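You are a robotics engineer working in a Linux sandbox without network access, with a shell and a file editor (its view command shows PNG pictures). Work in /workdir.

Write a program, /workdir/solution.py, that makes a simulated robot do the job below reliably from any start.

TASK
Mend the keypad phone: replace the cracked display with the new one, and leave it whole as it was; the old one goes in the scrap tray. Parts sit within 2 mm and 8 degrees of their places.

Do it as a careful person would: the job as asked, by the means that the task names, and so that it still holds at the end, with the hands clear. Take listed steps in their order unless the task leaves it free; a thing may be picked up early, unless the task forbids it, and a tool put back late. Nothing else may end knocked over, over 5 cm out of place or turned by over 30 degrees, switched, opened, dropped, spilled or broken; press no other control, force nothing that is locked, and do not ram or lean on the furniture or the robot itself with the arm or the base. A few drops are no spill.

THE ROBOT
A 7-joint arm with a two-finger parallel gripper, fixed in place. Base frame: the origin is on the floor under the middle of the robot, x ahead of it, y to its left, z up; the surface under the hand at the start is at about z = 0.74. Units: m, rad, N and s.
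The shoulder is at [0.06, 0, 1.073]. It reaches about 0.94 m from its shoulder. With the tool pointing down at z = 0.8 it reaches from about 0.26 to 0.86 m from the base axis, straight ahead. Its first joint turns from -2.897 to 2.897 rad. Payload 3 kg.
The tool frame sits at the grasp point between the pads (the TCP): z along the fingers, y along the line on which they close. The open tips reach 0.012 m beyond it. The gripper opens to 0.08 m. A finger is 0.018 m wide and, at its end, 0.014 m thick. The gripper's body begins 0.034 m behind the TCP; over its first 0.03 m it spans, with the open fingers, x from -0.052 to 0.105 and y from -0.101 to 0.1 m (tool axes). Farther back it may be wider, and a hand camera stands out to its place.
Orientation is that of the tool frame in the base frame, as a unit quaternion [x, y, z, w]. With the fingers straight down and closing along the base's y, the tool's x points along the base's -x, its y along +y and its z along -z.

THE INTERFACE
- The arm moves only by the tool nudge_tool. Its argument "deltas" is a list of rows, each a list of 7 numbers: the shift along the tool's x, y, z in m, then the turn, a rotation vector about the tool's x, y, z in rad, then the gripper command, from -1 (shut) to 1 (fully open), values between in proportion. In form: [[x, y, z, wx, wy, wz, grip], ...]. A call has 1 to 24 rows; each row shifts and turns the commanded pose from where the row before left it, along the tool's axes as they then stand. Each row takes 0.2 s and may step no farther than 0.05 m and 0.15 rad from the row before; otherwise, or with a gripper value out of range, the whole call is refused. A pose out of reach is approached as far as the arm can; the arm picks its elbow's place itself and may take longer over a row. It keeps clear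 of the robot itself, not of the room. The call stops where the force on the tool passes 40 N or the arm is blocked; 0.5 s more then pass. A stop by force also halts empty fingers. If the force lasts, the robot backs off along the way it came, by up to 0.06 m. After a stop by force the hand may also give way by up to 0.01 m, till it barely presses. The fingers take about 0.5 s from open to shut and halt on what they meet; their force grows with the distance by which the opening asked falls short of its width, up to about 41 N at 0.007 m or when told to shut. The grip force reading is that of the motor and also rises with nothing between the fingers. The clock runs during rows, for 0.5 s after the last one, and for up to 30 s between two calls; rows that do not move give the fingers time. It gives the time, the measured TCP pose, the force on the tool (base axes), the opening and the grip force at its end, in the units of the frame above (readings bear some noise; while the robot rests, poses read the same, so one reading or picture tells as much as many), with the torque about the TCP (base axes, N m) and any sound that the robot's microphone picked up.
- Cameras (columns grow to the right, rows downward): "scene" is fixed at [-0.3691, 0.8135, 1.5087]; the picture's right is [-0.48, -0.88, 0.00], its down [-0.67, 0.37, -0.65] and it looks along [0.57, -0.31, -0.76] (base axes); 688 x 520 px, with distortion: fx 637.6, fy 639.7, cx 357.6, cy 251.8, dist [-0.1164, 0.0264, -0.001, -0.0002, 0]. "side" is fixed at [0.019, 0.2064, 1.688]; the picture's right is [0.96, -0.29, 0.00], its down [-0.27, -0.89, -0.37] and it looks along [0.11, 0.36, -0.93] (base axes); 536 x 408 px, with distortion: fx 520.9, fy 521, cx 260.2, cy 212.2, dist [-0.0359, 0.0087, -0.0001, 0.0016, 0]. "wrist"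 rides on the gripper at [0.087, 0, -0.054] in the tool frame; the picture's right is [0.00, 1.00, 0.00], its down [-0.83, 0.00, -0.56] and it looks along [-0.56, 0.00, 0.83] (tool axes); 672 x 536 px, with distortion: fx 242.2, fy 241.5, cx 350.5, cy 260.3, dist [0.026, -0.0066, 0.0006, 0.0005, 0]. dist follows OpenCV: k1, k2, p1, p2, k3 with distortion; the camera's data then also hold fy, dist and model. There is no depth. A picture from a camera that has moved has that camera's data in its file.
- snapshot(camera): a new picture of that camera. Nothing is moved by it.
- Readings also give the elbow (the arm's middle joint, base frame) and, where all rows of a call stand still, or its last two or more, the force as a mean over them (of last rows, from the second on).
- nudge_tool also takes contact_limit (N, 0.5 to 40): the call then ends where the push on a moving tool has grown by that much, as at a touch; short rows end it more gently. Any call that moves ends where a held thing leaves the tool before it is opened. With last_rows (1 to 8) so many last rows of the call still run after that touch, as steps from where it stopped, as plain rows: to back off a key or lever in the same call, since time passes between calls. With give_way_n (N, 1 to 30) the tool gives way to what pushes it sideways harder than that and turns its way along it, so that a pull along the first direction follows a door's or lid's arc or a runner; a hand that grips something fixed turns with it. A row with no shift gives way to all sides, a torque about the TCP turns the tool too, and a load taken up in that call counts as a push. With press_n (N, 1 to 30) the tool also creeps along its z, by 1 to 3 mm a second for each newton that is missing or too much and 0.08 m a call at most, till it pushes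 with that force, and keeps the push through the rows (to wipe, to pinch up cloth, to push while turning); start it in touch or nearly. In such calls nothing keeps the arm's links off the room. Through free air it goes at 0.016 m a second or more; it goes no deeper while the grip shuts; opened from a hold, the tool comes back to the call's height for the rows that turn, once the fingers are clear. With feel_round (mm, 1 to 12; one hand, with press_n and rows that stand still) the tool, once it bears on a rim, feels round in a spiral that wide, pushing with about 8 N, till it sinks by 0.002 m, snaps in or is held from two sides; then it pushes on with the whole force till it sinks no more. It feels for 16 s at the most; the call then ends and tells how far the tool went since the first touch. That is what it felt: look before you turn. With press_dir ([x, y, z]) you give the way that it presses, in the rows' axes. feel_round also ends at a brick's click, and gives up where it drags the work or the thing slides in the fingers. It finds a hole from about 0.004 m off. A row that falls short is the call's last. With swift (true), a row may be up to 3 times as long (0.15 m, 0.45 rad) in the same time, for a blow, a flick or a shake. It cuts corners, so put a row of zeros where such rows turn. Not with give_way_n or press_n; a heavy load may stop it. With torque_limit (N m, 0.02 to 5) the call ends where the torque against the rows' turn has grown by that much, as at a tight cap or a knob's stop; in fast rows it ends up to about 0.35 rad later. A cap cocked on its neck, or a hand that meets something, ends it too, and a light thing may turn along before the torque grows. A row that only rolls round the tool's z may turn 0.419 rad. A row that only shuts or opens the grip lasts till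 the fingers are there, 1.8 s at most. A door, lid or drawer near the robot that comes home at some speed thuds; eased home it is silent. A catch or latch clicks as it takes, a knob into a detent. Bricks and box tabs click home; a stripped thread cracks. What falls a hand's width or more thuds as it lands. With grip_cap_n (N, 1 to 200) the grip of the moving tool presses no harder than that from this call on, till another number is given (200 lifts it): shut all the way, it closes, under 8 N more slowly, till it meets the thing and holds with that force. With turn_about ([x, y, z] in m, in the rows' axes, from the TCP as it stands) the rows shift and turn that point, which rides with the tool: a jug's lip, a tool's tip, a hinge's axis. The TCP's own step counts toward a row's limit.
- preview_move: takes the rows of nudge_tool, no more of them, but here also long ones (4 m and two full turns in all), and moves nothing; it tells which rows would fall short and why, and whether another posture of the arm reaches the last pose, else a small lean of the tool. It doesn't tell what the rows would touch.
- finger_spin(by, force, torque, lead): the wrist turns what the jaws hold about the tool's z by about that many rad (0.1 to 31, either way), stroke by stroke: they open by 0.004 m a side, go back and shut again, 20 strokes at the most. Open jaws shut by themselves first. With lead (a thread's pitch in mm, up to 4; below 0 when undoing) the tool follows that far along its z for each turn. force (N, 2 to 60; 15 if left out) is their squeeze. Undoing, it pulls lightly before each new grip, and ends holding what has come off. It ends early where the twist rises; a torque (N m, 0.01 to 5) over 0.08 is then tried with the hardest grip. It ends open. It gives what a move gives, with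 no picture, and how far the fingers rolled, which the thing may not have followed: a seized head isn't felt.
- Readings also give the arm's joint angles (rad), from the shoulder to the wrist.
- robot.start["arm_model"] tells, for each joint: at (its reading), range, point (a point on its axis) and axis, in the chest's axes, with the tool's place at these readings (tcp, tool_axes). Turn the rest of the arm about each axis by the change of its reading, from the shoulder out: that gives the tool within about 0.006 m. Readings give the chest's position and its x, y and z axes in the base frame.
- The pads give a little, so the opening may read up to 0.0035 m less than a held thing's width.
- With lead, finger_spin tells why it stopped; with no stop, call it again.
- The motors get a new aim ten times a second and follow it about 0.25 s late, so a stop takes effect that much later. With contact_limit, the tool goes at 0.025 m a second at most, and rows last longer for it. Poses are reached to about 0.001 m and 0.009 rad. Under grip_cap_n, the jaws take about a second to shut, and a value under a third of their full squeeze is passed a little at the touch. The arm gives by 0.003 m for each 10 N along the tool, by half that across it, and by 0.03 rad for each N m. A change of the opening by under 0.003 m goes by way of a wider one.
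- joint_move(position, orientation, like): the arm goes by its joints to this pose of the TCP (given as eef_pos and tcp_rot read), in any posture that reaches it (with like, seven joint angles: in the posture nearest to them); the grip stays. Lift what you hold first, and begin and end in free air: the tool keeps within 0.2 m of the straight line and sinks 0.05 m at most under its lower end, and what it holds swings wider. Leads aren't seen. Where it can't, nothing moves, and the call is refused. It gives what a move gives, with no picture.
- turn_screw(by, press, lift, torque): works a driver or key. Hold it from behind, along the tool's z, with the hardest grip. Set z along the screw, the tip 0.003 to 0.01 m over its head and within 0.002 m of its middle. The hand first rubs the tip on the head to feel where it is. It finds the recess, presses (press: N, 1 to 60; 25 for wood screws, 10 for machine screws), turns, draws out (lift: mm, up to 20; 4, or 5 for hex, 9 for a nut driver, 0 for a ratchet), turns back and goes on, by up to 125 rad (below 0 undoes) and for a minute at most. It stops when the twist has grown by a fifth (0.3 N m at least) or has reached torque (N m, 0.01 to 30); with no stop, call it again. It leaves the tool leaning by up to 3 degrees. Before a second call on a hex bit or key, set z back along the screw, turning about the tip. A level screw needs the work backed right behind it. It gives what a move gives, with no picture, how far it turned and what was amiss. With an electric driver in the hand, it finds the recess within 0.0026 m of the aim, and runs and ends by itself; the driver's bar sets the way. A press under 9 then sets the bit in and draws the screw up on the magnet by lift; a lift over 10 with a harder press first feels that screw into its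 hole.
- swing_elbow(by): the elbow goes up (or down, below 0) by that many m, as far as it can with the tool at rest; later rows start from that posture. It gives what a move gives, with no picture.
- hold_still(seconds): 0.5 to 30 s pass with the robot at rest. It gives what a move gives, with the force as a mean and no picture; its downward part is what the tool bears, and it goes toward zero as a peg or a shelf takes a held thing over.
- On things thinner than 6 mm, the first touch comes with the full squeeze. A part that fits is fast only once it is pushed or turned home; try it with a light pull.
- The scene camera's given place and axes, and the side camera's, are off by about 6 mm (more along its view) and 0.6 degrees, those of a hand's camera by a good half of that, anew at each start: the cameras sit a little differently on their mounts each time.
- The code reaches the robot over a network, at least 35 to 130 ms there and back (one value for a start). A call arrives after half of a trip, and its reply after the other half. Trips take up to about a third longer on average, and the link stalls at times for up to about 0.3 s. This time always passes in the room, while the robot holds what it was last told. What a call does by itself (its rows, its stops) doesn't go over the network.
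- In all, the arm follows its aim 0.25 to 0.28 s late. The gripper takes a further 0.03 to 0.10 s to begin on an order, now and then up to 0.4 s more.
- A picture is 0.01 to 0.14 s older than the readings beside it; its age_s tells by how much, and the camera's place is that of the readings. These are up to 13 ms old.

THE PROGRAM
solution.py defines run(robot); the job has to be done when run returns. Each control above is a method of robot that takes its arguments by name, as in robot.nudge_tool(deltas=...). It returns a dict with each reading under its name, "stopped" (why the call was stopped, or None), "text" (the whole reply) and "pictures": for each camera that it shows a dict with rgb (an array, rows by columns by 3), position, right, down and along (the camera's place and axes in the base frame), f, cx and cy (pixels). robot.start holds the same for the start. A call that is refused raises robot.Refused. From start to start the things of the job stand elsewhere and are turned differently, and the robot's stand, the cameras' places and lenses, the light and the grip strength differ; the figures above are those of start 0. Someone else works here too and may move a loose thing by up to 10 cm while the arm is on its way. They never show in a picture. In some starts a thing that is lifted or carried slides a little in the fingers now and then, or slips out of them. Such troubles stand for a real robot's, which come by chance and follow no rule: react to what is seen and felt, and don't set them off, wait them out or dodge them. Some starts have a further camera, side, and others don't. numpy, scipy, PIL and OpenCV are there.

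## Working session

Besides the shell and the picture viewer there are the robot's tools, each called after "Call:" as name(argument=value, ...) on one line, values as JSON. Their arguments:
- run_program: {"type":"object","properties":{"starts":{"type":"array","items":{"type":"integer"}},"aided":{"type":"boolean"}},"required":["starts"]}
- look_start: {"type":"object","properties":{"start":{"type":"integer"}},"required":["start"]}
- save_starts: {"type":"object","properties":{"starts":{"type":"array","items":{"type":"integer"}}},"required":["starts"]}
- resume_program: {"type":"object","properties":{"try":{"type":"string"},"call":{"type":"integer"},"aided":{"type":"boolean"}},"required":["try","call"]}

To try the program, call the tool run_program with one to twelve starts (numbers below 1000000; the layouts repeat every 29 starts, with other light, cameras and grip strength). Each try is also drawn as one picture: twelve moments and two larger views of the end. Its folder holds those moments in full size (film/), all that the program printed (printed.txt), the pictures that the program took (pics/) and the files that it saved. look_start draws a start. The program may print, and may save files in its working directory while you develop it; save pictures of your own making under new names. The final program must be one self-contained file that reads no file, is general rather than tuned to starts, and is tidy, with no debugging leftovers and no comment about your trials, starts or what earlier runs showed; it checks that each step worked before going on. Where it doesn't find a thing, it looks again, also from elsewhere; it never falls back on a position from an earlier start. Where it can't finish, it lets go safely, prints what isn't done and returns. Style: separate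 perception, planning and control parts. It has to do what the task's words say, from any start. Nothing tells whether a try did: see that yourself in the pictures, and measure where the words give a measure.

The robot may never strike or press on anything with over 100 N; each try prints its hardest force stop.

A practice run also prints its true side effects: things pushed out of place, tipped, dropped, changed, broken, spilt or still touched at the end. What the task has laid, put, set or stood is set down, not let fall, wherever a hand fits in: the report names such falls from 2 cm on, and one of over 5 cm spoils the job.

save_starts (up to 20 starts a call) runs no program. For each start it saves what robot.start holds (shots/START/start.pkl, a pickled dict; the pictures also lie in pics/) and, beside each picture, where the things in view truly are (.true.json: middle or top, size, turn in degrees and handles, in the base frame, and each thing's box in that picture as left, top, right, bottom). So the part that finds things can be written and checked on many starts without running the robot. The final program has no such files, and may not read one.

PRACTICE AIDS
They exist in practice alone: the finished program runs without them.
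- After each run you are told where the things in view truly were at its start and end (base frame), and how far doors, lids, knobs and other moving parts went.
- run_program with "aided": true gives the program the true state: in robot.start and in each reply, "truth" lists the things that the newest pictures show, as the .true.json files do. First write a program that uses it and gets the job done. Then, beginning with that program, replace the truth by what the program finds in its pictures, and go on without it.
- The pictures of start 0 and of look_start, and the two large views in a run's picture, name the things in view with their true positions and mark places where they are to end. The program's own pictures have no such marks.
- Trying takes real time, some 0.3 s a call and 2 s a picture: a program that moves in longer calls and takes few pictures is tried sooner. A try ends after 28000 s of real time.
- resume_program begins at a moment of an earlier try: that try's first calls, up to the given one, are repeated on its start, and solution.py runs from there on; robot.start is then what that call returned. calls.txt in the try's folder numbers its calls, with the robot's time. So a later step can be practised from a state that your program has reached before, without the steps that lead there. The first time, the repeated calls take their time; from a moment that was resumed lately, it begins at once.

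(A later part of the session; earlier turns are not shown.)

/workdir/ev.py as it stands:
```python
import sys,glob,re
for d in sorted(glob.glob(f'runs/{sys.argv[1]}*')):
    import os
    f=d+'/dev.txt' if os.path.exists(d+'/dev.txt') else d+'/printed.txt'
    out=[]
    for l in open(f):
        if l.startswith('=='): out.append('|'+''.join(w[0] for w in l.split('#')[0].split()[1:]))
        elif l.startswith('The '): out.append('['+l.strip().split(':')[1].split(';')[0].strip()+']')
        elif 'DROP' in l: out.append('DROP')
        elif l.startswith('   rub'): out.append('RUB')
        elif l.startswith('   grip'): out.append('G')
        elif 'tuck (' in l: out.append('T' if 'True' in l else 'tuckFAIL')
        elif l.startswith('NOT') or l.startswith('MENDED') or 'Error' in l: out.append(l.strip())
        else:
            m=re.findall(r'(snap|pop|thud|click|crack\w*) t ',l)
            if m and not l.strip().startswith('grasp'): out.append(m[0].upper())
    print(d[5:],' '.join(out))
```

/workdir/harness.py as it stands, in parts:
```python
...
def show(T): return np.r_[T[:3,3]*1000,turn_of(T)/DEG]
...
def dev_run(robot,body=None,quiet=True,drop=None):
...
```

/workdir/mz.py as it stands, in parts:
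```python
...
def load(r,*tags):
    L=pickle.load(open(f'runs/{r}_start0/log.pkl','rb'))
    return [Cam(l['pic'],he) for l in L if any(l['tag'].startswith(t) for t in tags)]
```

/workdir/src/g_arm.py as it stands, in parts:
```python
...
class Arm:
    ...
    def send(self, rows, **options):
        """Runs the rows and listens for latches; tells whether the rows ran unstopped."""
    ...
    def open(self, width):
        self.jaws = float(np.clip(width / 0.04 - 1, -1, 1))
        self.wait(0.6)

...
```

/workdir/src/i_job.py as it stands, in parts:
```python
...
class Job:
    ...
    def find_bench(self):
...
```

Call:
run_program(starts=[109,111,113,114,116,117,118,119,120,122,123,124], aided=true)

```text
start 109: the program ran to its end; ended at 490 s after 303 calls; force stops 0; side effects: none; picture: runs/028_start109/film.png
truly, at the start (base frame, m): new display middle [0.576, 0.388, 0.755], turned 24.0 degrees; keypad middle [0.42, 0.422, 0.774], turned 0.0 degrees; menu rocker middle [0.42, 0.438, 0.777], turned 0.0 degrees; display frame middle [0.42, 0.474, 0.773], turned 0.0 degrees; front cover middle [0.42, 0.45, 0.774], turned 0.0 degrees; cracked display middle [0.42, 0.471, 0.772], turned 0.0 degrees; scrap top [0.575, 0.505, 0.744], turned 0.0 degrees; thumb nut middle [0.107, 0.379, 0.752], turned 180.0 degrees; thumb nut middle [0.107, 0.432, 0.752], turned 180.0 degrees; nylon washer middle [0.062, 0.397, 0.755], turned 0.0 degrees; thumb nut middle [0.107, 0.484, 0.752], turned 180.0 degrees; nylon washer middle [0.062, 0.463, 0.755], turned 0.0 degrees; nylon washer middle [0.062, 0.331, 0.755], turned 0.0 degrees; fittings board middle [0.05, 0.43, 0.746], turned 0.0 degrees; corner block middle [0.002, 0.395, 0.753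], turned 90.0 degrees; thumb nut middle [0.107, 0.537, 0.752], turned 180.0 degrees
truly, at the end (base frame, m): new display middle [0.42, 0.471, 0.772], turned 0.0 degrees; keypad middle [0.42, 0.422, 0.774], turned 0.0 degrees; menu rocker middle [0.42, 0.438, 0.777], turned 0.0 degrees; display frame middle [0.42, 0.474, 0.773], turned 0.0 degrees; front cover middle [0.42, 0.45, 0.774], turned 0.0 degrees; cracked display middle [0.574, 0.506, 0.746], turned 0.0 degrees; scrap top [0.575, 0.505, 0.744], turned 0.0 degrees; work rest middle [0.265, 0.435, 0.75], turned 0.0 degrees; display rest middle [0.576, 0.388, 0.746], turned 21.0 degrees; scrap tray middle [0.575, 0.505, 0.751], turned 0.0 degrees; thumb nut middle [0.107, 0.379, 0.752], turned 180.0 degrees; thumb nut middle [0.107, 0.432, 0.752], turned 180.0 degrees; keypad phone leaflet middle [0.418, 0.691, 0.873], turned -1.0 degrees; thumb nut middle [0.107, 0.484, 0.752], turned 180.0 degrees; thumb nut middle [0.107, 0.537, 0.752], turned 180.0 degrees; nylon washer middle [0.062, 0.397, 0.755], turned 0.0 degrees
MENDED
calls 303 pics 64 sim 489.5 real 556

start 111: the program ran to its end; ended at 510 s after 314 calls; force stops 0; side effects: none; picture: runs/028_start111/film.png
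truly, at the start (base frame, m): new display middle [0.318, 0.465, 0.755], turned -9.0 degrees; keypad middle [0.22, 0.572, 0.774], turned 0.0 degrees; menu rocker middle [0.22, 0.588, 0.777], turned 0.0 degrees; front cover middle [0.22, 0.6, 0.774], turned 0.0 degrees; cracked display middle [0.22, 0.621, 0.772], turned 0.0 degrees; scrap top [0.332, 0.649, 0.744], turned -63.0 degrees; nylon washer middle [-0.138, 0.481, 0.755], turned 0.0 degrees; thumb nut middle [-0.093, 0.529, 0.752], turned 180.0 degrees; nylon washer middle [-0.138, 0.547, 0.755], turned 0.0 degrees; corner block middle [-0.201, 0.48, 0.753], turned 0.0 degrees; corner block middle [-0.198, 0.546, 0.753], turned 90.0 degrees; thumb nut middle [-0.093, 0.582, 0.752], turned 180.0 degrees; fittings board middle [-0.15, 0.58, 0.746], turned 0.0 degrees; nylon washer middle [-0.138, 0.613, 0.755], turned 0.0 degrees; corner block middle [-0.198, 0.615, 0.753], turned 180.0 degrees; thumb nut middle [-0.093, 0.634, 0.752], turned 180.0 degrees
truly, at the end (base frame, m): new display middle [0.22, 0.621, 0.772], turned 0.0 degrees; keypad middle [0.221, 0.572, 0.774], turned 0.0 degrees; menu rocker middle [0.22, 0.587, 0.777], turned 0.0 degrees; display frame middle [0.22, 0.625, 0.773], turned 0.0 degrees; front cover middle [0.22, 0.6, 0.774], turned 0.0 degrees; cracked display middle [0.332, 0.65, 0.746], turned 0.0 degrees; scrap top [0.332, 0.649, 0.744], turned -63.0 degrees; work rest middle [0.065, 0.585, 0.75], turned 0.0 degrees; display rest middle [0.318, 0.465, 0.746], turned -12.0 degrees; scrap tray middle [0.332, 0.649, 0.751], turned -63.0 degrees; thumb nut middle [-0.093, 0.529, 0.752], turned 180.0 degrees; keypad phone leaflet middle [0.162, 0.839, 0.873], turned 1.0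 degrees; thumb nut middle [-0.093, 0.582, 0.752], turned 180.0 degrees; thumb nut middle [-0.093, 0.634, 0.752], turned 180.0 degrees; thumb nut middle [-0.093, 0.687, 0.752], turned 180.0 degrees; nylon washer middle [-0.138, 0.547, 0.755], turned 0.0 degrees
MENDED
calls 314 pics 64 sim 509.5 real 575

start 113: the program ran to its end; ended at 519 s after 299 calls; force stops 0; side effects: none; picture: runs/028_start113/film.png
truly, at the start (base frame, m): new display middle [0.548, 0.341, 0.755], turned -23.0 degrees; keypad middle [0.42, 0.422, 0.774], turned 0.0 degrees; menu rocker middle [0.42, 0.438, 0.777], turned 0.0 degrees; display frame middle [0.42, 0.475, 0.773], turned 0.0 degrees; front cover middle [0.42, 0.45, 0.774], turned 0.0 degrees; cracked display middle [0.42, 0.471, 0.772], turned 0.0 degrees; scrap top [0.562, 0.493, 0.744], turned 161.0 degrees; display rest middle [0.548, 0.341, 0.746], turned -26.0 degrees
truly, at the end (base frame, m): new display middle [0.42, 0.471, 0.772], turned 0.0 degrees; keypad middle [0.42, 0.422, 0.774], turned 0.0 degrees; menu rocker middle [0.421, 0.438, 0.777], turned 0.0 degrees; display frame middle [0.42, 0.475, 0.773], turned 0.0 degrees; front cover middle [0.42, 0.45, 0.774], turned 0.0 degrees; cracked display middle [0.564, 0.494, 0.746], turned 0.0 degrees; scrap top [0.562, 0.493, 0.744], turned 161.0 degrees; work rest middle [0.265, 0.435, 0.75], turned 0.0 degrees; display rest middle [0.548, 0.341, 0.746], turned -26.0 degrees; scrap tray middle [0.562, 0.493, 0.751], turned 161.0 degrees; thumb nut middle [0.107, 0.379, 0.752], turned 180.0 degrees; thumb nut middle [0.107, 0.432, 0.752], turned 180.0 degrees; keypad phone leaflet middle [0.416, 0.691, 0.873], turned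 0.0 degrees; thumb nut middle [0.107, 0.484, 0.752], turned 180.0 degrees; thumb nut middle [0.107, 0.537, 0.752], turned 180.0 degrees; nylon washer middle [0.062, 0.397, 0.755], turned 0.0 degrees
MENDED
calls 299 pics 64 sim 518.7 real 556

start 114: the program ran to its end; ended at 552 s after 334 calls; force stops 0; side effects: none; picture: runs/028_start114/film.png
truly, at the start (base frame, m): new display middle [0.542, 0.403, 0.755], turned -8.0 degrees; keypad middle [0.42, 0.472, 0.774], turned 0.0 degrees; menu rocker middle [0.42, 0.488, 0.777], turned 0.0 degrees; display frame middle [0.42, 0.524, 0.773], turned 0.0 degrees; front cover middle [0.42, 0.5, 0.774], turned 0.0 degrees; cracked display middle [0.42, 0.521, 0.772], turned 0.0 degrees; scrap top [0.561, 0.532, 0.744], turned -167.0 degrees; thumb nut middle [0.107, 0.429, 0.752], turned 180.0 degrees; thumb nut middle [0.107, 0.482, 0.752], turned 180.0 degrees; nylon washer middle [0.062, 0.447, 0.755], turned 0.0 degrees; nylon washer middle [0.062, 0.381, 0.755], turned 0.0 degrees; thumb nut middle [0.107, 0.534, 0.752], turned 180.0 degrees; work rest middle [0.265, 0.485, 0.75], turned 0.0 degrees; nylon washer middle [0.062, 0.513, 0.755], turned 0.0 degrees; fittings board middle [0.05, 0.48, 0.746], turned 0.0 degrees; thumb nut middle [0.107, 0.587, 0.752], turned 180.0 degrees
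truly, at the end (base frame, m): new display middle [0.42, 0.521, 0.772], turned 0.0 degrees; keypad middle [0.421, 0.472, 0.774], turned 0.0 degrees; menu rocker middle [0.421, 0.488, 0.777], turned 0.0 degrees; display frame middle [0.42, 0.524, 0.773], turned 0.0 degrees; front cover middle [0.42, 0.5, 0.774], turned 0.0 degrees; cracked display middle [0.56, 0.531, 0.746], turned 0.0 degrees; scrap top [0.561, 0.532, 0.744], turned -167.0 degrees; work rest middle [0.265, 0.485, 0.75], turned 0.0 degrees; display rest middle [0.542, 0.403, 0.746], turned -11.0 degrees; scrap tray middle [0.561, 0.532, 0.751], turned -167.0 degrees; thumb nut middle [0.107, 0.429, 0.752], turned 180.0 degrees; keypad phone leaflet middle [0.401, 0.738, 0.873], turned 2.0 degrees; thumb nut middle [0.107, 0.482, 0.752], turned 180.0 degrees; thumb nut middle [0.107, 0.534, 0.752], turned 180.0 degrees; thumb nut middle [0.107, 0.587, 0.752], turned 180.0 degrees; nylon washer middle [0.062, 0.447, 0.755], turned 0.0 degrees
MENDED
calls 334 pics 68 sim 551.9 real 625

start 116: the program ran to its end; ended at 10 s after 4 calls; force stops 0; side effects: none; picture: runs/028_start116/film.png
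truly, at the start (base frame, m): new display middle [0.197, 0.468, 0.755], turned 8.0 degrees; keypad middle [0.12, 0.572, 0.774], turned 0.0 degrees; menu rocker middle [0.12, 0.588, 0.777], turned 0.0 degrees; display frame middle [0.12, 0.625, 0.773], turned 0.0 degrees; front cover middle [0.12, 0.6, 0.774], turned 0.0 degrees; cracked display middle [0.12, 0.621, 0.772], turned 0.0 degrees; scrap top [0.237, 0.643, 0.744], turned -46.0 degrees; nylon washer middle [-0.238, 0.481, 0.755], turned 0.0 degrees; thumb nut middle [-0.193, 0.529, 0.752], turned 180.0 degrees; corner block middle [-0.301, 0.48, 0.753], turned 0.0 degrees; nylon washer middle [-0.238, 0.547, 0.755], turned 0.0 degrees; thumb nut middle [-0.193, 0.582, 0.752], turned 180.0 degrees; corner block middle [-0.298, 0.546, 0.753], turned 90.0 degrees; fittings board middle [-0.25, 0.58, 0.746], turned 0.0 degrees; nylon washer middle [-0.238, 0.613, 0.755], turned 0.0 degrees; thumb nut middle [-0.193, 0.634, 0.752], turned 180.0 degrees
truly, at the end (base frame, m): new display middle [0.197, 0.468, 0.755], turned 8.0 degrees; keypad middle [0.12, 0.572, 0.774], turned 0.0 degrees; menu rocker middle [0.12, 0.588, 0.777], turned 0.0 degrees; display frame middle [0.12, 0.625, 0.773], turned 0.0 degrees; front cover middle [0.12, 0.6, 0.774], turned 0.0 degrees; cracked display middle [0.12, 0.621, 0.772], turned 0.0 degrees; scrap top [0.237, 0.643, 0.744], turned -46.0 degrees; work rest middle [-0.035, 0.585, 0.75], turned 0.0 degrees; thumb nut middle [-0.193, 0.529, 0.752], turned 180.0 degrees; thumb nut middle [-0.193, 0.582, 0.752], turned 180.0 degrees; nylon washer middle [-0.238, 0.481, 0.755], turned 0.0 degrees; nylon washer middle [-0.238, 0.547, 0.755], turned 0.0 degrees; thumb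 nut middle [-0.193, 0.634, 0.752], turned 180.0 degrees; display rest middle [0.197, 0.468, 0.746], turned 5.0 degrees; nylon washer middle [-0.238, 0.613, 0.755], turned 0.0 degrees; fittings board middle [-0.25, 0.58, 0.746], turned 0.0 degrees
ot get to where it was sent') ['scrap the old display', 'fit the cover', 'fit the keypad', 'fit the rocker', 'fit the frame', 'fit the speaker', 'fit the new display']
calls 4 pics 1 sim 10.4 real 18

start 117: the program ran to its end; ended at 508 s after 308 calls; force stops 0; side effects: none; picture: runs/028_start117/film.png
truly, at the start (base frame, m): new display middle [0.32, -0.545, 0.755], turned -98.0 degrees; keypad middle [0.422, -0.42, 0.774], turned -90.0 degrees; menu rocker middle [0.438, -0.42, 0.777], turned -90.0 degrees; display frame middle [0.475, -0.42, 0.773], turned -90.0 degrees; front cover middle [0.45, -0.42, 0.774], turned -90.0 degrees; cracked display middle [0.471, -0.42, 0.772], turned -90.0 degrees; scrap top [0.505, -0.575, 0.744], turned -90.0 degrees; nylon washer middle [0.397, -0.062, 0.755], turned -90.0 degrees; nylon washer middle [0.463, -0.062, 0.755], turned -90.0 degrees; thumb nut middle [0.432, -0.107, 0.752], turned 90.0 degrees; corner block middle [0.396, -0.002, 0.753], turned 0.0 degrees; corner block middle [0.464, -0.002, 0.753], turned 90.0 degrees; thumb nut middle [0.379, -0.107, 0.752], turned 90.0 degrees; thumb nut middle [0.484, -0.107, 0.752], turned 90.0 degrees; fittings board middle [0.43, -0.05, 0.746], turned -90.0 degrees; nylon washer middle [0.331, -0.062, 0.755], turned -90.0 degrees
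truly, at the end (base frame, m): new display middle [0.471, -0.42, 0.772], turned -90.0 degrees; keypad middle [0.422, -0.42, 0.774], turned -90.0 degrees; menu rocker middle [0.438, -0.42, 0.777], turned -90.0 degrees; display frame middle [0.475, -0.42, 0.773], turned -90.0 degrees; front cover middle [0.45, -0.42, 0.774], turned -90.0 degrees; cracked display middle [0.506, -0.574, 0.746], turned -90.0 degrees; scrap top [0.505, -0.575, 0.744], turned -90.0 degrees; work rest middle [0.435, -0.265, 0.75], turned -90.0 degrees; display rest middle [0.32, -0.545, 0.746], turned -101.0 degrees; scrap tray middle [0.505, -0.575, 0.751], turned -90.0 degrees; thumb nut middle [0.379, -0.107, 0.752], turned 90.0 degrees; thumb nut middle [0.432, -0.107, 0.752], turned 90.0 degrees; thumb nut middle [0.484, -0.107, 0.752], turned 90.0 degrees; keypad phone leaflet middle [0.7, -0.433, 0.873], turned -90.0 degrees; thumb nut middle [0.537, -0.107, 0.752], turned 90.0 degrees; nylon washer middle [0.397, -0.062, 0.755], turned -90.0 degrees
MENDED
calls 308 pics 64 sim 507.9 real 579

start 118: the program ran to its end; ended at 570 s after 336 calls; force stops 0; side effects: none; picture: runs/028_start118/film.png
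truly, at the start (base frame, m): new display middle [0.457, 0.488, 0.755], turned -6.0 degrees; keypad middle [0.27, 0.522, 0.774], turned 0.0 degrees; menu rocker middle [0.27, 0.538, 0.777], turned 0.0 degrees; display frame middle [0.27, 0.574, 0.773], turned 0.0 degrees; front cover middle [0.27, 0.55, 0.774], turned 0.0 degrees; cracked display middle [0.27, 0.571, 0.772], turned 0.0 degrees; scrap top [0.425, 0.605, 0.744], turned 0.0 degrees; work rest middle [0.115, 0.535, 0.75], turned 0.0 degrees; thumb nut middle [-0.043, 0.479, 0.752], turned 180.0 degrees; thumb nut middle [-0.043, 0.532, 0.752], turned 180.0 degrees; nylon washer middle [-0.088, 0.431, 0.755], turned 0.0 degrees; nylon washer middle [-0.088, 0.497, 0.755], turned 0.0 degrees
truly, at the end (base frame, m): new display middle [0.27, 0.57, 0.772], turned 0.0 degrees; keypad middle [0.271, 0.522, 0.774], turned 0.0 degrees; menu rocker middle [0.271, 0.537, 0.777], turned 0.0 degrees; display frame middle [0.27, 0.574, 0.773], turned 0.0 degrees; front cover middle [0.27, 0.55, 0.774], turned 0.0 degrees; cracked display middle [0.425, 0.605, 0.746], turned 0.0 degrees; scrap top [0.425, 0.605, 0.744], turned 0.0 degrees; work rest middle [0.115, 0.535, 0.75], turned 0.0 degrees; display rest middle [0.457, 0.488, 0.746], turned -9.0 degrees; scrap tray middle [0.425, 0.605, 0.751], turned 0.0 degrees; thumb nut middle [-0.043, 0.479, 0.752], turned 180.0 degrees; thumb nut middle [-0.043, 0.532, 0.752], turned 180.0 degrees; keypad phone leaflet middle [0.306, 0.792, 0.873], turned 2.0 degrees; thumb nut middle [-0.043, 0.584, 0.752], turned 180.0 degrees; thumb nut middle [-0.043, 0.637, 0.752], turned 180.0 degrees; nylon washer middle [-0.088, 0.497, 0.755], turned 0.0 degrees
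MENDED
calls 336 pics 71 sim 570.0 real 617

start 119: the program ran to its end; ended at 504 s after 304 calls; force stops 0; side effects: none; picture: runs/028_start119/film.png
truly, at the start (base frame, m): new display middle [0.656, 0.428, 0.755], turned 33.0 degrees; keypad middle [0.47, 0.472, 0.774], turned 0.0 degrees; menu rocker middle [0.47, 0.488, 0.777], turned 0.0 degrees; display frame middle [0.47, 0.525, 0.773], turned 0.0 degrees; front cover middle [0.47, 0.5, 0.774], turned 0.0 degrees; cracked display middle [0.47, 0.521, 0.772], turned 0.0 degrees; scrap top [0.587, 0.567, 0.744], turned 173.0 degrees
truly, at the end (base frame, m): new display middle [0.47, 0.521, 0.772], turned 0.0 degrees; keypad middle [0.47, 0.472, 0.774], turned 0.0 degrees; menu rocker middle [0.47, 0.488, 0.777], turned 0.0 degrees; display frame middle [0.47, 0.525, 0.773], turned 0.0 degrees; front cover middle [0.47, 0.5, 0.774], turned 0.0 degrees; cracked display middle [0.589, 0.568, 0.746], turned 0.0 degrees; scrap top [0.587, 0.567, 0.744], turned 173.0 degrees; work rest middle [0.315, 0.485, 0.75], turned 0.0 degrees; scrap tray middle [0.587, 0.567, 0.751], turned 173.0 degrees; display rest middle [0.656, 0.428, 0.746], turned 30.0 degrees; thumb nut middle [0.157, 0.429, 0.752], turned 180.0 degrees; keypad phone leaflet middle [0.475, 0.737, 0.873], turned -1.0 degrees; thumb nut middle [0.157, 0.482, 0.752], turned 180.0 degrees; thumb nut middle [0.157, 0.534, 0.752], turned 180.0 degrees; thumb nut middle [0.157, 0.587, 0.752], turned 180.0 degrees; nylon washer middle [0.112, 0.447, 0.755], turned 0.0 degrees
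MENDED
calls 304 pics 64 sim 503.6 real 551

start 120: the program ran to its end; ended at 494 s after 274 calls; force stops 0; side effects: none; picture: runs/028_start120/film.png
truly, at the start (base frame, m): new display middle [0.69, 0.336, 0.755], turned 24.0 degrees; keypad middle [0.57, 0.422, 0.774], turned 0.0 degrees; menu rocker middle [0.57, 0.438, 0.777], turned 0.0 degrees; display frame middle [0.57, 0.474, 0.773], turned 0.0 degrees; front cover middle [0.57, 0.45, 0.774], turned 0.0 degrees; cracked display middle [0.57, 0.471, 0.772], turned 0.0 degrees; scrap top [0.694, 0.488, 0.744], turned 114.0 degrees; work rest middle [0.415, 0.435, 0.75], turned 0.0 degrees; thumb nut middle [0.257, 0.379, 0.752], turned 180.0 degrees; thumb nut middle [0.257, 0.431, 0.752], turned 180.0 degrees; thumb nut middle [0.257, 0.484, 0.752], turned 180.0 degrees; nylon washer middle [0.212, 0.397, 0.755], turned 0.0 degrees; nylon washer middle [0.212, 0.331, 0.755], turned 0.0 degrees; thumb nut middle [0.257, 0.537, 0.752], turned 180.0 degrees; fittings board middle [0.2, 0.43, 0.746], turned 0.0 degrees; corner block middle [0.152, 0.395, 0.753], turned 90.0 degrees
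truly, at the end (base frame, m): new display middle [0.57, 0.471, 0.772], turned 0.0 degrees; keypad middle [0.57, 0.422, 0.774], turned 0.0 degrees; menu rocker middle [0.57, 0.437, 0.777], turned 0.0 degrees; display frame middle [0.57, 0.474, 0.773], turned 0.0 degrees; front cover middle [0.57, 0.45, 0.774], turned 0.0 degrees; cracked display middle [0.682, 0.48, 0.746], turned -90.0 degrees; scrap top [0.694, 0.488, 0.744], turned 114.0 degrees; work rest middle [0.415, 0.435, 0.75], turned 0.0 degrees; display rest middle [0.69, 0.336, 0.746], turned 21.0 degrees; scrap tray middle [0.694, 0.488, 0.751], turned 114.0 degrees; thumb nut middle [0.257, 0.379, 0.752], turned 180.0 degrees; keypad phone leaflet middle [0.539, 0.689, 0.873], turned -3.0 degrees; thumb nut middle [0.257, 0.431, 0.752], turned 180.0 degrees; thumb nut middle [0.257, 0.484, 0.752], turned 180.0 degrees; thumb nut middle [0.257, 0.537, 0.752], turned 180.0 degrees; nylon washer middle [0.212, 0.397, 0.755], turned 0.0 degrees
MENDED
calls 274 pics 64 sim 493.6 real 551

start 122: the program ran to its end; ended at 508 s after 304 calls; force stops 0; side effects: none; picture: runs/028_start122/film.png
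truly, at the start (base frame, m): new display middle [0.666, 0.347, 0.755], turned 26.0 degrees; keypad middle [0.57, 0.422, 0.774], turned 0.0 degrees; menu rocker middle [0.57, 0.438, 0.777], turned 0.0 degrees; display frame middle [0.57, 0.475, 0.773], turned 0.0 degrees; front cover middle [0.57, 0.45, 0.774], turned 0.0 degrees; cracked display middle [0.57, 0.471, 0.772], turned 0.0 degrees; scrap top [0.725, 0.505, 0.744], turned 0.0 degrees; corner block middle [0.152, 0.464, 0.753], turned 180.0 degrees; corner block middle [0.149, 0.53, 0.753], turned -90.0 degrees; nylon washer middle [0.212, 0.463, 0.755], turned 0.0 degrees; nylon washer middle [0.212, 0.529, 0.755], turned 0.0 degrees; corner block middle [0.152, 0.396, 0.753], turned 90.0 degrees; nylon washer middle [0.212, 0.397, 0.755], turned 0.0 degrees; thumb nut middle [0.257, 0.484, 0.752], turned 180.0 degrees; fittings board middle [0.2, 0.43, 0.746], turned 0.0 degrees; thumb nut middle [0.257, 0.432, 0.752], turned 180.0 degrees
truly, at the end (base frame, m): new display middle [0.57, 0.471, 0.772], turned 0.0 degrees; keypad middle [0.57, 0.423, 0.774], turned 0.0 degrees; menu rocker middle [0.57, 0.438, 0.777], turned 0.0 degrees; display frame middle [0.57, 0.475, 0.773], turned 0.0 degrees; front cover middle [0.57, 0.45, 0.774], turned 0.0 degrees; cracked display middle [0.719, 0.499, 0.746], turned 127.0 degrees; scrap top [0.725, 0.505, 0.744], turned 0.0 degrees; work rest middle [0.415, 0.435, 0.75], turned 0.0 degrees; display rest middle [0.666, 0.347, 0.746], turned 23.0 degrees; scrap tray middle [0.725, 0.505, 0.751], turned 0.0 degrees; thumb nut middle [0.257, 0.379, 0.752], turned 180.0 degrees; thumb nut middle [0.257, 0.432, 0.752], turned 180.0 degrees; keypad phone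 leaflet middle [0.556, 0.693, 0.873], turned -1.0 degrees; thumb nut middle [0.257, 0.484, 0.752], turned 180.0 degrees; thumb nut middle [0.257, 0.537, 0.752], turned 180.0 degrees; nylon washer middle [0.212, 0.397, 0.755], turned 0.0 degrees
MENDED
calls 304 pics 64 sim 508.3 real 549

start 123: the program ran to its end; ended at 544 s after 327 calls; force stops 0; side effects: none; picture: runs/028_start123/film.png
truly, at the start (base frame, m): new display middle [0.664, 0.336, 0.755], turned -5.0 degrees; keypad middle [0.52, 0.422, 0.774], turned 0.0 degrees; menu rocker middle [0.52, 0.438, 0.777], turned 0.0 degrees; display frame middle [0.52, 0.474, 0.773], turned 0.0 degrees; front cover middle [0.52, 0.45, 0.774], turned 0.0 degrees; cracked display middle [0.52, 0.471, 0.772], turned 0.0 degrees; scrap top [0.675, 0.505, 0.744], turned 0.0 degrees; thumb nut middle [0.207, 0.379, 0.752], turned 180.0 degrees; work rest middle [0.365, 0.435, 0.75], turned 0.0 degrees; nylon washer middle [0.162, 0.331, 0.755], turned 0.0 degrees; thumb nut middle [0.207, 0.432, 0.752], turned 180.0 degrees; nylon washer middle [0.162, 0.397, 0.755], turned 0.0 degrees; thumb nut middle [0.207, 0.484, 0.752], turned 180.0 degrees; nylon washer middle [0.162, 0.463, 0.755], turned 0.0 degrees; fittings board middle [0.15, 0.43, 0.746], turned 0.0 degrees
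truly, at the end (base frame, m): new display middle [0.52, 0.471, 0.772], turned 0.0 degrees; keypad middle [0.521, 0.422, 0.774], turned 0.0 degrees; menu rocker middle [0.521, 0.437, 0.777], turned 0.0 degrees; display frame middle [0.52, 0.474, 0.773], turned 0.0 degrees; front cover middle [0.52, 0.45, 0.774], turned 0.0 degrees; cracked display middle [0.668, 0.5, 0.746], turned 0.0 degrees; scrap top [0.675, 0.505, 0.744], turned 0.0 degrees; work rest middle [0.365, 0.435, 0.75], turned 0.0 degrees; display rest middle [0.664, 0.336, 0.746], turned -8.0 degrees; scrap tray middle [0.675, 0.505, 0.751], turned 0.0 degrees; thumb nut middle [0.207, 0.379, 0.752], turned 180.0 degrees; thumb nut middle [0.207, 0.432, 0.752], turned 180.0 degrees; keypad phone leaflet middle [0.51, 0.689, 0.873], turned 1.0 degrees; thumb nut middle [0.207, 0.484, 0.752], turned 180.0 degrees; thumb nut middle [0.207, 0.537, 0.752], turned 180.0 degrees; nylon washer middle [0.162, 0.397, 0.755], turned 0.0 degrees
MENDED
calls 327 pics 66 sim 543.8 real 577

start 124: the program ran to its end; ended at 620 s after 367 calls; force stops 0; side effects: none; picture: runs/028_start124/film.png
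truly, at the start (base frame, m): new display middle [0.665, 0.418, 0.755], turned 14.0 degrees; keypad middle [0.52, 0.472, 0.774], turned 0.0 degrees; menu rocker middle [0.52, 0.488, 0.777], turned 0.0 degrees; display frame middle [0.52, 0.525, 0.773], turned 0.0 degrees; front cover middle [0.52, 0.5, 0.774], turned 0.0 degrees; cracked display middle [0.52, 0.521, 0.772], turned 0.0 degrees; scrap top [0.675, 0.555, 0.744], turned 0.0 degrees
truly, at the end (base frame, m): new display middle [0.52, 0.521, 0.772], turned 0.0 degrees; keypad middle [0.52, 0.473, 0.774], turned 0.0 degrees; menu rocker middle [0.52, 0.488, 0.777], turned 0.0 degrees; display frame middle [0.52, 0.525, 0.773], turned 0.0 degrees; front cover middle [0.52, 0.5, 0.774], turned 0.0 degrees; cracked display middle [0.666, 0.546, 0.746], turned 132.0 degrees; scrap top [0.675, 0.555, 0.744], turned 0.0 degrees; work rest middle [0.365, 0.485, 0.75], turned 0.0 degrees; display rest middle [0.665, 0.418, 0.746], turned 11.0 degrees; scrap tray middle [0.675, 0.555, 0.751], turned 0.0 degrees; thumb nut middle [0.207, 0.429, 0.752], turned 180.0 degrees; thumb nut middle [0.207, 0.482, 0.752], turned 180.0 degrees; keypad phone leaflet middle [0.482, 0.744, 0.873], turned -1.0 degrees; thumb nut middle [0.207, 0.534, 0.752], turned 180.0 degrees; thumb nut middle [0.207, 0.587, 0.752], turned 180.0 degrees; nylon washer middle [0.162, 0.447, 0.755], turned 0.0 degrees
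MENDED
calls 367 pics 74 sim 619.5 real 643
```

```bash
cd /workdir; python ev.py 028 | cut -c1-330; cat runs/028_start116/dev.txt | cut -c1-250; cat runs/028_start116/moves.txt | cut -c1-250; tail -8 runs/028_start116/calls.txt | cut -c1-400
```

```text
028_start109 |sc POP |sc |sk |sk |sf POP |sf |sod |sod |ind |ind |if SNAP |if |is |ik |ik |ir |mf |ic SNAP |ic |mc |ir MENDED
028_start111 |sc POP |sc |sk |sk |sf POP |sf |sod |sod |ind |ind |if SNAP |if |is |ik |ik |ir |mf |ic SNAP |ic |mc |ir MENDED
028_start113 |sc POP |sc |sk |sk |sf POP |sf |sod |sod |ind |ind |if SNAP |if |is |ik |ik |ir |mf |ic SNAP |ic |mc |ir MENDED
028_start114 |sc POP |sc |sk |sk |sf POP |sf |sod |sod |ind |ind |if SNAP |if POP SNAP |if |is |ik |ik |ir |mf |ic SNAP |ic |mc |ir MENDED
028_start116 NOT DONE Mishap('the arm did not get to where it was sent') ['scrap the old display', 'fit the cover', 'fit the keypad', 'fit the rocker', 'fit the frame', 'fit the speaker', 'fit the new display']
028_start117 |sc POP |sc |sk |sk |sf POP |sf |sod |sod |ind |ind |if SNAP |if |is |ik |ik |ir |mf |ic SNAP |ic |mc |ir MENDED
028_start118 |sc POP |sc |sk |sk |sf POP |sf |sod [it slipped in the fingers] |rod |sod |ind [it slipped in the fingers] |rnd |ind |ind |if SNAP |if |is RUB |ik |ik |ir |mf |ic SNAP |ic |mc |ir MENDED
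028_start119 |sc POP |sc |sk |sk |sf POP |sf |sod |sod |ind |ind |if SNAP |if |is |ik |ik |ir |mf |ic SNAP |ic |mc |ir MENDED
028_start120 |sc POP |sc |sk |sk |sf POP |sf |sod |sod |ind |ind |if SNAP |if |is |ik |ik |ir |mf |ic SNAP |ic |mc |ir MENDED
028_start122 |sc POP |sc |sk |sk |sf POP |sf |sod |sod |ind |ind |if SNAP |if |is |ik |ik |ir |mf |ic SNAP |ic |mc |ir MENDED
028_start123 |sc POP |sc |sk |sk |sf POP |sf |sod |sod |ind |ind |if SNAP |if |is RUB |ik |ik |ir |mf |ic SNAP |ic |mc |ir MENDED
028_start124 |sc POP |sc |sk |sk |sf POP |sf |sod |sod |ind |ind |if SNAP |if |is |ik [it sits too high in the fingers to be seated] |rk |ik [it sits too high in the fingers to be seated] |rk |ik |ik |ir RUB |mf |ic SNAP |ic |mc |ir MENDED
place_phone [117.26 593.7  769.61   0.     0.     0.12]
NOT DONE Mishap('the arm did not get to where it was sent') ['scrap the old display', 'fit the cover', 'fit the keypad', 'fit the rocker', 'fit the frame', 'fit the speaker', 'fit the new display']
calls 4 pics 1 sim 10.4 real 18
1  20 d [-241.4  -26.4  118.3]  [ -78.2  441.2 1058.8] [-0.335, 0.942, -0.001, -0.001] [0.6, -0.3, 0.3] 0.0798  
3  11 d [-183.9  -38.   214.9]  [ -33.   467.6 1004.4] [-0.307, 0.951, 0.043, 0.014] [0.6, 0.7, 0.4] 0.0798  
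4  9 d [-133.   -28.8  160.2]  [ -33.   467.5 1004.4] [-0.307, 0.951, 0.043, 0.014] [-0.5, 0.4, 0.2] 0.0798  
1 6.6 s nudge_tool
2 6.7 s snapshot
3 9.7 s nudge_tool
4 10.4 s nudge_tool
```

```bash
cd /workdir; cat > solution.py <<'E'
import sys
sys.path.insert(0,'/workdir')
from harness import *
def body(job):
    print(job.robot.start['text'][:900])
    R=job.robot; send=job.arm.send
    def f(rows,**k):
        r=send(rows,**k); print('aim',show(job.arm.aim)); print(job.arm.reading['text'][:1200]); return r
    job.arm.send=f
    job.find_bench()
def run(robot): dev_run(robot,body)
E
```

```text
(no output)
```

Call:
run_program(starts=[116], aided=true)

```text
start 116: the program ran to its end; ended at 10 s after 4 calls; force stops 0; side effects: none; picture: runs/029_start116/film.png
truly, at the start (base frame, m): new display middle [0.197, 0.468, 0.755], turned 8.0 degrees; keypad middle [0.12, 0.572, 0.774], turned 0.0 degrees; menu rocker middle [0.12, 0.588, 0.777], turned 0.0 degrees; display frame middle [0.12, 0.625, 0.773], turned 0.0 degrees; front cover middle [0.12, 0.6, 0.774], turned 0.0 degrees; cracked display middle [0.12, 0.621, 0.772], turned 0.0 degrees; scrap top [0.237, 0.643, 0.744], turned -46.0 degrees; nylon washer middle [-0.238, 0.481, 0.755], turned 0.0 degrees; thumb nut middle [-0.193, 0.529, 0.752], turned 180.0 degrees; corner block middle [-0.301, 0.48, 0.753], turned 0.0 degrees; nylon washer middle [-0.238, 0.547, 0.755], turned 0.0 degrees; thumb nut middle [-0.193, 0.582, 0.752], turned 180.0 degrees; corner block middle [-0.298, 0.546, 0.753], turned 90.0 degrees; fittings board middle [-0.25, 0.58, 0.746], turned 0.0 degrees; nylon washer middle [-0.238, 0.613, 0.755], turned 0.0 degrees; thumb nut middle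 [-0.193, 0.634, 0.752], turned 180.0 degrees
truly, at the end (base frame, m): new display middle [0.197, 0.468, 0.755], turned 8.0 degrees; keypad middle [0.12, 0.572, 0.774], turned 0.0 degrees; menu rocker middle [0.12, 0.588, 0.777], turned 0.0 degrees; display frame middle [0.12, 0.625, 0.773], turned 0.0 degrees; front cover middle [0.12, 0.6, 0.774], turned 0.0 degrees; cracked display middle [0.12, 0.621, 0.772], turned 0.0 degrees; scrap top [0.237, 0.643, 0.744], turned -46.0 degrees; work rest middle [-0.035, 0.585, 0.75], turned 0.0 degrees; thumb nut middle [-0.193, 0.529, 0.752], turned 180.0 degrees; thumb nut middle [-0.193, 0.582, 0.752], turned 180.0 degrees; nylon washer middle [-0.238, 0.481, 0.755], turned 0.0 degrees; nylon washer middle [-0.238, 0.547, 0.755], turned 0.0 degrees; thumb nut middle [-0.193, 0.634, 0.752], turned 180.0 degrees; display rest middle [0.197, 0.468, 0.746], turned 5.0 degrees; nylon washer middle [-0.238, 0.613, 0.755], turned 0.0 degrees; fittings board middle [-0.25, 0.58, 0.746], turned 0.0 degrees
ot get to where it was sent') ['scrap the old display', 'fit the cover', 'fit the keypad', 'fit the rocker', 'fit the frame', 'fit the speaker', 'fit the new display']
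calls 4 pics 1 sim 10.1 real 11
```

```bash
cd /workdir; cat runs/029_start116/dev.txt | cut -c1-600 | head -80
```

```text
time_s: 0.0
eef_pos: [-0.1728, 0.3724, 1.0583]
tcp_rot: [0.0, 1.0, 0.0, 0.0]
contact_force: [-0.4, 0.1, -0.7]
ft_torque: [-0.02, 0.01, 0.0]
opening: 0.0798
gripper_force: 0.1
joint angles: [0.939, -0.688, 1.065, 2.4, 0.639, 1.201, 1.625]
elbow: [-0.0973, -0.0917, 1.3416]
chest position: [-0.0001, -0.0001, 1.073]
chest axes: [[1.0, 0.0, 0.0], [0.0, 1.0, 0.0], [0.0, 0.0, 1.0]]
aim [  46.    530.    940.    127.28 -127.28   -0.  ]
time_s: 6.4
eef_pos: [-0.0781, 0.4406, 1.0585]
tcp_rot: [-0.334, 0.943, -0.002, 0.001]
contact_force: [0.5, -0.2, 0.2]
ft_torque: [0.0, -0.02, -0.02]
opening: 0.0798
gripper_force: 0.0
joint angles: [0.182, -1.456, 1.147, 2.251, 1.203, 1.819, 0.319]
elbow: [-0.255, 0.0189, 1.1433]
out of reach, approached as far as the arm can: row 7 (row 7: the arm would meet the robot's body; short by 0.009 m and 0.052 rad)
joints allow a turn about the tool's z of: [1.745, 0.0]
chest position: [-0.0001, -0.0001, 1.073]
chest axes: [[1.0, -0.0001, 0.0], [0.0001, 1.0, 0.0], [0.0, 0.0, 1.0]]
place_phone [117.18 593.8  769.68   0.     0.     0.19]
aim [ 95.91 545.63 857.68 -40.82 166.22  28.63]
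time_s: 9.3
eef_pos: [-0.0327, 0.468, 1.0042]
tcp_rot: [-0.309, 0.95, 0.043, 0.014]
contact_force: [0.7, 0.5, 0.5]
ft_torque: [0.03, 0.01, 0.0]
opening: 0.0798
gripper_force: 0.0
joint angles: [0.059, -1.691, 1.215, 2.337, 1.47, 1.841, 0.248]
elbow: [-0.262, 0.0602, 1.0646]
out of reach, approached as far as the arm can: row 3 (row 3: the arm would meet the robot's body; short by 0.022 m and 0.035 rad)
joints allow a turn about the tool's z of: [0.524, 0.0]
chest position: [-0.0001, -0.0001, 1.073]
chest axes: [[1.0, -0.0001, 0.0], [0.0001, 1.0, 0.0], [0.0, 0.0, 1.0]]
aim [ 95.91 545.63 857.68 -40.82 166.22  28.63]
time_s: 10.1
eef_pos: [-0.0331, 0.468, 1.0043]
tcp_rot: [-0.309, 0.95, 0.043, 0.015]
contact_force: [0.5, 0.1, -0.6]
ft_torque: [-0.01, 0.01, 0.02]
opening: 0.0798
gripper_force: 0.1
joint angles: [0.061, -1.691, 1.215, 2.337, 1.468, 1.84, 0.25]
elbow: [-0.2606, 0.0594, 1.0634]
out of reach, approached as far as the arm can: row 1 (row 1: the arm would meet the robot's body; short by 0.028 m and 0.035 rad)
joints allow a turn about the tool's z of: [0.524, 0.0]
chest position: [-0.0001, -0.0001, 1.073]
chest axes: [[1.0, 0.0, 0.0], [0.0, 1.0, 0.0], [0.0, 0.0, 1.0]]
NOT DONE Mishap('the arm did not get to where it was sent') ['scrap the old display', 'fit the cover', 'fit the keypad', 'fit the rocker', 'fit the frame', 'fit the speaker', 'fit the new display']
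calls 4 pics 1 sim 10.1 real 11
```

```bash
cd /workdir; python - <<'E'
import pickle,glob,numpy as np
np.set_printoptions(suppress=True,linewidth=200,precision=2)
for s in range(29):
    S=pickle.load(open(f'shots/{s}/start.pkl','rb')); print(s,np.array(S['eef_pos']),np.array(S['tcp_rot']),np.array(S['joint angles']),np.array(S['elbow']))
for j in S['arm_model']['joints'] if isinstance(S['arm_model'],dict) and 'joints' in S['arm_model'] else [S['arm_model']]: print(j)
for d in sorted(glob.glob('runs/02[78]*')):
    L=pickle.load(open(d+'/log.pkl','rb')); q=np.array([l['state']['joint angles'] for l in L]); e=np.array([l['state']['elbow'] for l in L])
    print(d[5:],'first',q[0],'q3',q[:,2].min(),q[:,2].max(),'q7',q[:,6].min(),q[:,6].max(),'elbow z',e[:,2].min(),'last',q[-1])
E
```

```text
0 [-0.12  0.47  1.03] [0. 1. 0. 0.] [ 1.44 -0.09  0.5   2.28  0.06  0.94  1.9 ] [0.03 0.05 1.39]
1 [ 0.4  -0.06  1.02] [0. 1. 0. 0.] [-0.16 -0.58 -0.01  2.77 -0.01  0.95 -0.17] [-0.04  0.02  1.38]
2 [0.23 0.39 1.09] [0. 1. 0. 0.] [ 1.13 -0.39  0.03  2.44  0.01  1.09  1.16] [ 0.04 -0.04  1.4 ]
3 [0.35 0.34 1.07] [0. 1. 0. 0.] [ 0.85 -0.31  0.    2.4   0.    1.05  0.85] [ 0.05 -0.01  1.4 ]
4 [ 0.48 -0.01  1.06] [0. 1. 0. 0.] [ 0.   -0.37 -0.01  2.48 -0.01  1.03 -0.01] [ 0.02 -0.    1.4 ]
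5 [0.37 0.39 1.03] [0. 1. 0. 0.] [ 0.9  -0.09  0.    2.29  0.    0.94  0.91] [0.09 0.04 1.4 ]
6 [0.47 0.11 1.01] [0. 1. 0. 0.] [ 0.24 -0.29  0.01  2.55  0.    0.88  0.25] [0.05 0.   1.4 ]
7 [0.26 0.49 1.03] [0. 1. 0. 0.] [ 1.19 -0.02  0.    2.21  0.    0.95  1.19] [0.09 0.07 1.39]
8 [ 0.49 -0.01  1.01] [0. 1. 0. 0.] [ 0.   -0.26 -0.01  2.53 -0.01  0.87 -0.01] [0.06 0.   1.4 ]
9 [0.49 0.06 1.07] [0. 1. 0. 0.] [ 0.12 -0.32  0.01  2.43  0.    1.04  0.13] [ 0.04 -0.    1.4 ]
10 [0.39 0.32 1.05] [0. 1. 0. 0.] [ 0.77 -0.23  0.    2.38  0.    0.98  0.77] [0.07 0.01 1.4 ]
11 [0.4  0.17 1.08] [0. 1. 0. 0.] [ 0.42 -0.52  0.04  2.57  0.02  1.1   0.45] [-0.02 -0.04  1.38]
12 [0.36 0.43 1.04] [0. 1. 0. 0.] [ 0.96 -0.04  0.01  2.2   0.    0.99  0.97] [0.1  0.06 1.39]
13 [0.15 0.4  1.06] [0. 1. 0. 0.] [ 1.32 -0.4   0.03  2.53  0.01  1.01  1.33] [ 0.05 -0.04  1.4 ]
14 [0.35 0.31 1.1 ] [0. 1. 0. 0.] [ 0.83 -0.4   0.    2.42  0.    1.13  0.83] [ 0.03 -0.04  1.4 ]
15 [0.47 0.25 1.03] [0. 1. 0. 0.] [ 0.55 -0.15  0.    2.36  0.    0.93  0.55] [0.09 0.02 1.4 ]
16 [-0.05  0.41  1.01] [0. 1. 0. 0.] [ 1.29 -0.34  0.55  2.56  0.22  0.88  1.67] [ 0.01 -0.03  1.4 ]
17 [0.4  0.28 1.05] [0. 1. 0. 0.] [ 0.65 -0.31  0.03  2.45  0.01  1.    0.68] [ 0.05 -0.01  1.4 ]
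18 [0.37 0.31 1.04] [0. 1. 0. 0.] [ 0.78 -0.28  0.01  2.47  0.    0.96  0.78] [ 0.05 -0.01  1.4 ]
19 [-0.03  0.42  1.1 ] [0. 1. 0. 0.] [ 1.08 -0.49  0.63  2.39  0.3   1.18  1.53] [-0.02 -0.06  1.38]
20 [0.39 0.04 1.07] [0. 1. 0. 0.] [ 0.2  -0.69 -0.08  2.71 -0.05  1.12  0.16] [-0.08 -0.04  1.37]
21 [0.43 0.16 1.09] [0. 1. 0. 0.] [ 0.39 -0.46  0.01  2.5   0.01  1.11  0.4 ] [-0.   -0.02  1.39]
22 [0.49 0.09 1.06] [ 0.  1. -0.  0.] [ 0.55 -0.33 -0.33  2.42 -0.12  1.03  0.3 ] [ 0.05 -0.04  1.4 ]
23 [0.12 0.39 1.09] [0. 1. 0. 0.] [ 1.36 -0.48  0.06  2.52  0.03  1.11  1.4 ] [ 0.04 -0.07  1.39]
24 [0.4  0.28 1.07] [0. 1. 0. 0.] [ 0.66 -0.33  0.04  2.42  0.01  1.04  0.68] [ 0.04 -0.02  1.4 ]
25 [0.3  0.37 1.  ] [0. 1. 0. 0.] [ 0.99 -0.23  0.01  2.52  0.    0.85  1.  ] [0.07 0.01 1.4 ]
26 [0.17 0.42 1.05] [0. 1. 0. 0.] [ 1.29 -0.3   0.02  2.46  0.01  0.99  1.31] [ 0.05 -0.01  1.4 ]
27 [0.25 0.36 1.  ] [0. 1. 0. 0.] [ 1.07 -0.32  0.02  2.61  0.01  0.85  1.09] [ 0.05 -0.02  1.4 ]
28 [0.35 0.33 1.04] [0. 1. 0. 0.] [ 0.93 -0.28 -0.08  2.46 -0.03  0.96  0.87] [ 0.06 -0.01  1.4 ]
{'at': [0.93305, -0.27681, -0.08412, 2.45707, -0.02705, 0.96045, 0.8676], 'range': [[-2.86234, 2.86234], [-1.72788, 1.72788], [-2.86234, 2.86234], [0.10472, 3.03687], [-2.86234, 2.86234], [-0.57596, 3.12414], [-3.64774, 2.07694]], 'point': [[0.06, 0.0, 0.0], [0.06, 0.0, 0.0], [0.0086, -0.0694, 0.304], [0.0612, -0.01, 0.3264], [0.2969, 0.2648, 0.1739], [0.2969, 0.2648, 0.1739], [0.3537, 0.3319, 0.0669]], 'axis': [[0.0, 0.0, 1.0], [-0.8034, 0.5955, 0.0], [-0.1627, -0.2195, 0.9619], [-0.7525, 0.6582, 0.0229], [0.5296, 0.6254, -0.5731], [-0.7628, 0.6467, 0.0008], [-0.0006, 0.0005, -1.0]], 'slides': [False, False, False, False, False, False, False], 'tcp': [0.3537, 0.332, -0.0331], 'tool_axes': [[-1.0, 0.0001, 0.0006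], [0.0001, 1.0, 0.0005], [-0.0006, 0.0005, -1.0]]}
027_start16 first [ 1.06  0.34  0.27  1.99 -0.12  0.83 -0.18] q3 -0.047 0.578 q7 -1.902 0.956 elbow z 1.1079 last [ 0.94  0.77  0.38  1.66 -0.37  0.78 -0.58]
027_start18 first [ 0.98  0.12  0.11  2.3  -0.02  0.73 -0.47] q3 -0.239 0.442 q7 -1.976 0.799 elbow z 1.1475 last [ 0.99  0.6   0.07  1.92 -0.07  0.62 -0.96]
027_start20 first [ 0.69  0.31  0.23  2.03 -0.1   0.81 -0.58] q3 -0.115 0.536 q7 -3.156 0.885 elbow z 1.0895 last [ 0.65  0.76  0.32  1.66 -0.32  0.77 -0.95]
027_start21 first [ 0.89  0.07  0.35  2.38 -0.03  0.7  -0.31] q3 -0.084 0.679 q7 -1.874 1.096 elbow z 1.2031 last [ 0.81  0.55  0.39  2.06 -0.38  0.59 -0.6 ]
028_start109 first [ 1.29  0.08 -0.4   2.35  0.05  0.72 -0.72] q3 -1.656 0.033 q7 -2.304 0.401 elbow z 1.1636 last [ 1.55  0.6  -0.64  2.1   0.6   0.63 -1.58]
028_start111 first [ 1.18  0.17  0.18  2.23 -0.04  0.75 -0.19] q3 -0.182 0.52 q7 -1.946 0.916 elbow z 1.2152 last [ 1.17  0.58  0.15  1.95 -0.15  0.61 -0.65]
028_start113 first [ 0.72  0.02  0.17  2.42 -0.    0.7  -0.68] q3 -0.466 0.494 q7 -1.962 0.852 elbow z 1.2114 last [ 0.98  0.48 -0.08  2.14  0.07  0.53 -1.22]
028_start114 first [ 1.19  0.11 -0.23  2.31  0.04  0.73 -0.64] q3 -0.874 0.161 q7 -2.124 0.522 elbow z 1.1695 last [ 1.37  0.62 -0.42  1.96  0.41  0.64 -1.39]
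028_start116 first [ 0.18 -1.45  1.15  2.25  1.2   1.82  0.32] q3 1.148 1.148 q7 0.316 0.316 elbow z 1.1443 last [ 0.18 -1.45  1.15  2.25  1.2   1.82  0.32]
028_start117 first [-0.34  0.02 -0.51  2.43  0.01  0.7  -0.86] q3 -1.815 0.01 q7 -2.281 0.325 elbow z 1.164 last [-0.17  0.58 -0.62  2.12  0.58  0.62 -1.71]
028_start118 first [ 1.31  0.05 -0.07  2.37  0.    0.72 -0.33] q3 -1.002 0.337 q7 -2.051 0.668 elbow z 1.1853 last [ 1.68  0.56 -0.46  2.07  0.42  0.6  -1.14]
028_start119 first [ 0.74  0.19  0.12  2.19 -0.04  0.76 -0.69] q3 -0.19 0.433 q7 -1.984 0.794 elbow z 1.1334 last [ 0.76  0.64  0.14  1.84 -0.13  0.67 -1.1 ]
028_start120 first [ 0.69  0.28  0.01  2.06 -0.01  0.8  -0.87] q3 -0.403 0.304 q7 -2.059 0.983 elbow z 1.1066 last [ 0.64  0.72  0.1   1.7  -0.1   0.73 -1.28]
028_start122 first [ 1.03  0.32 -0.36  2.03  0.15  0.82 -0.98] q3 -0.572 0.068 q7 -3.316 0.459 elbow z 1.0998 last [ 0.93  0.73 -0.23  1.69  0.22  0.74 -1.49]
028_start123 first [ 0.83  0.2  -0.08  2.17  0.02  0.77 -0.83] q3 -0.394 0.257 q7 -2.077 0.616 elbow z 1.1014 last [ 0.84  0.63 -0.07  1.86  0.07  0.66 -1.34]
028_start124 first [ 0.47  0.33  0.36  2.01 -0.16  0.83 -0.65] q3 -0.047 0.602 q7 -3.145 0.986 elbow z 1.0898 last [ 0.45  0.77  0.43  1.69 -0.43  0.77 -0.98]
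```

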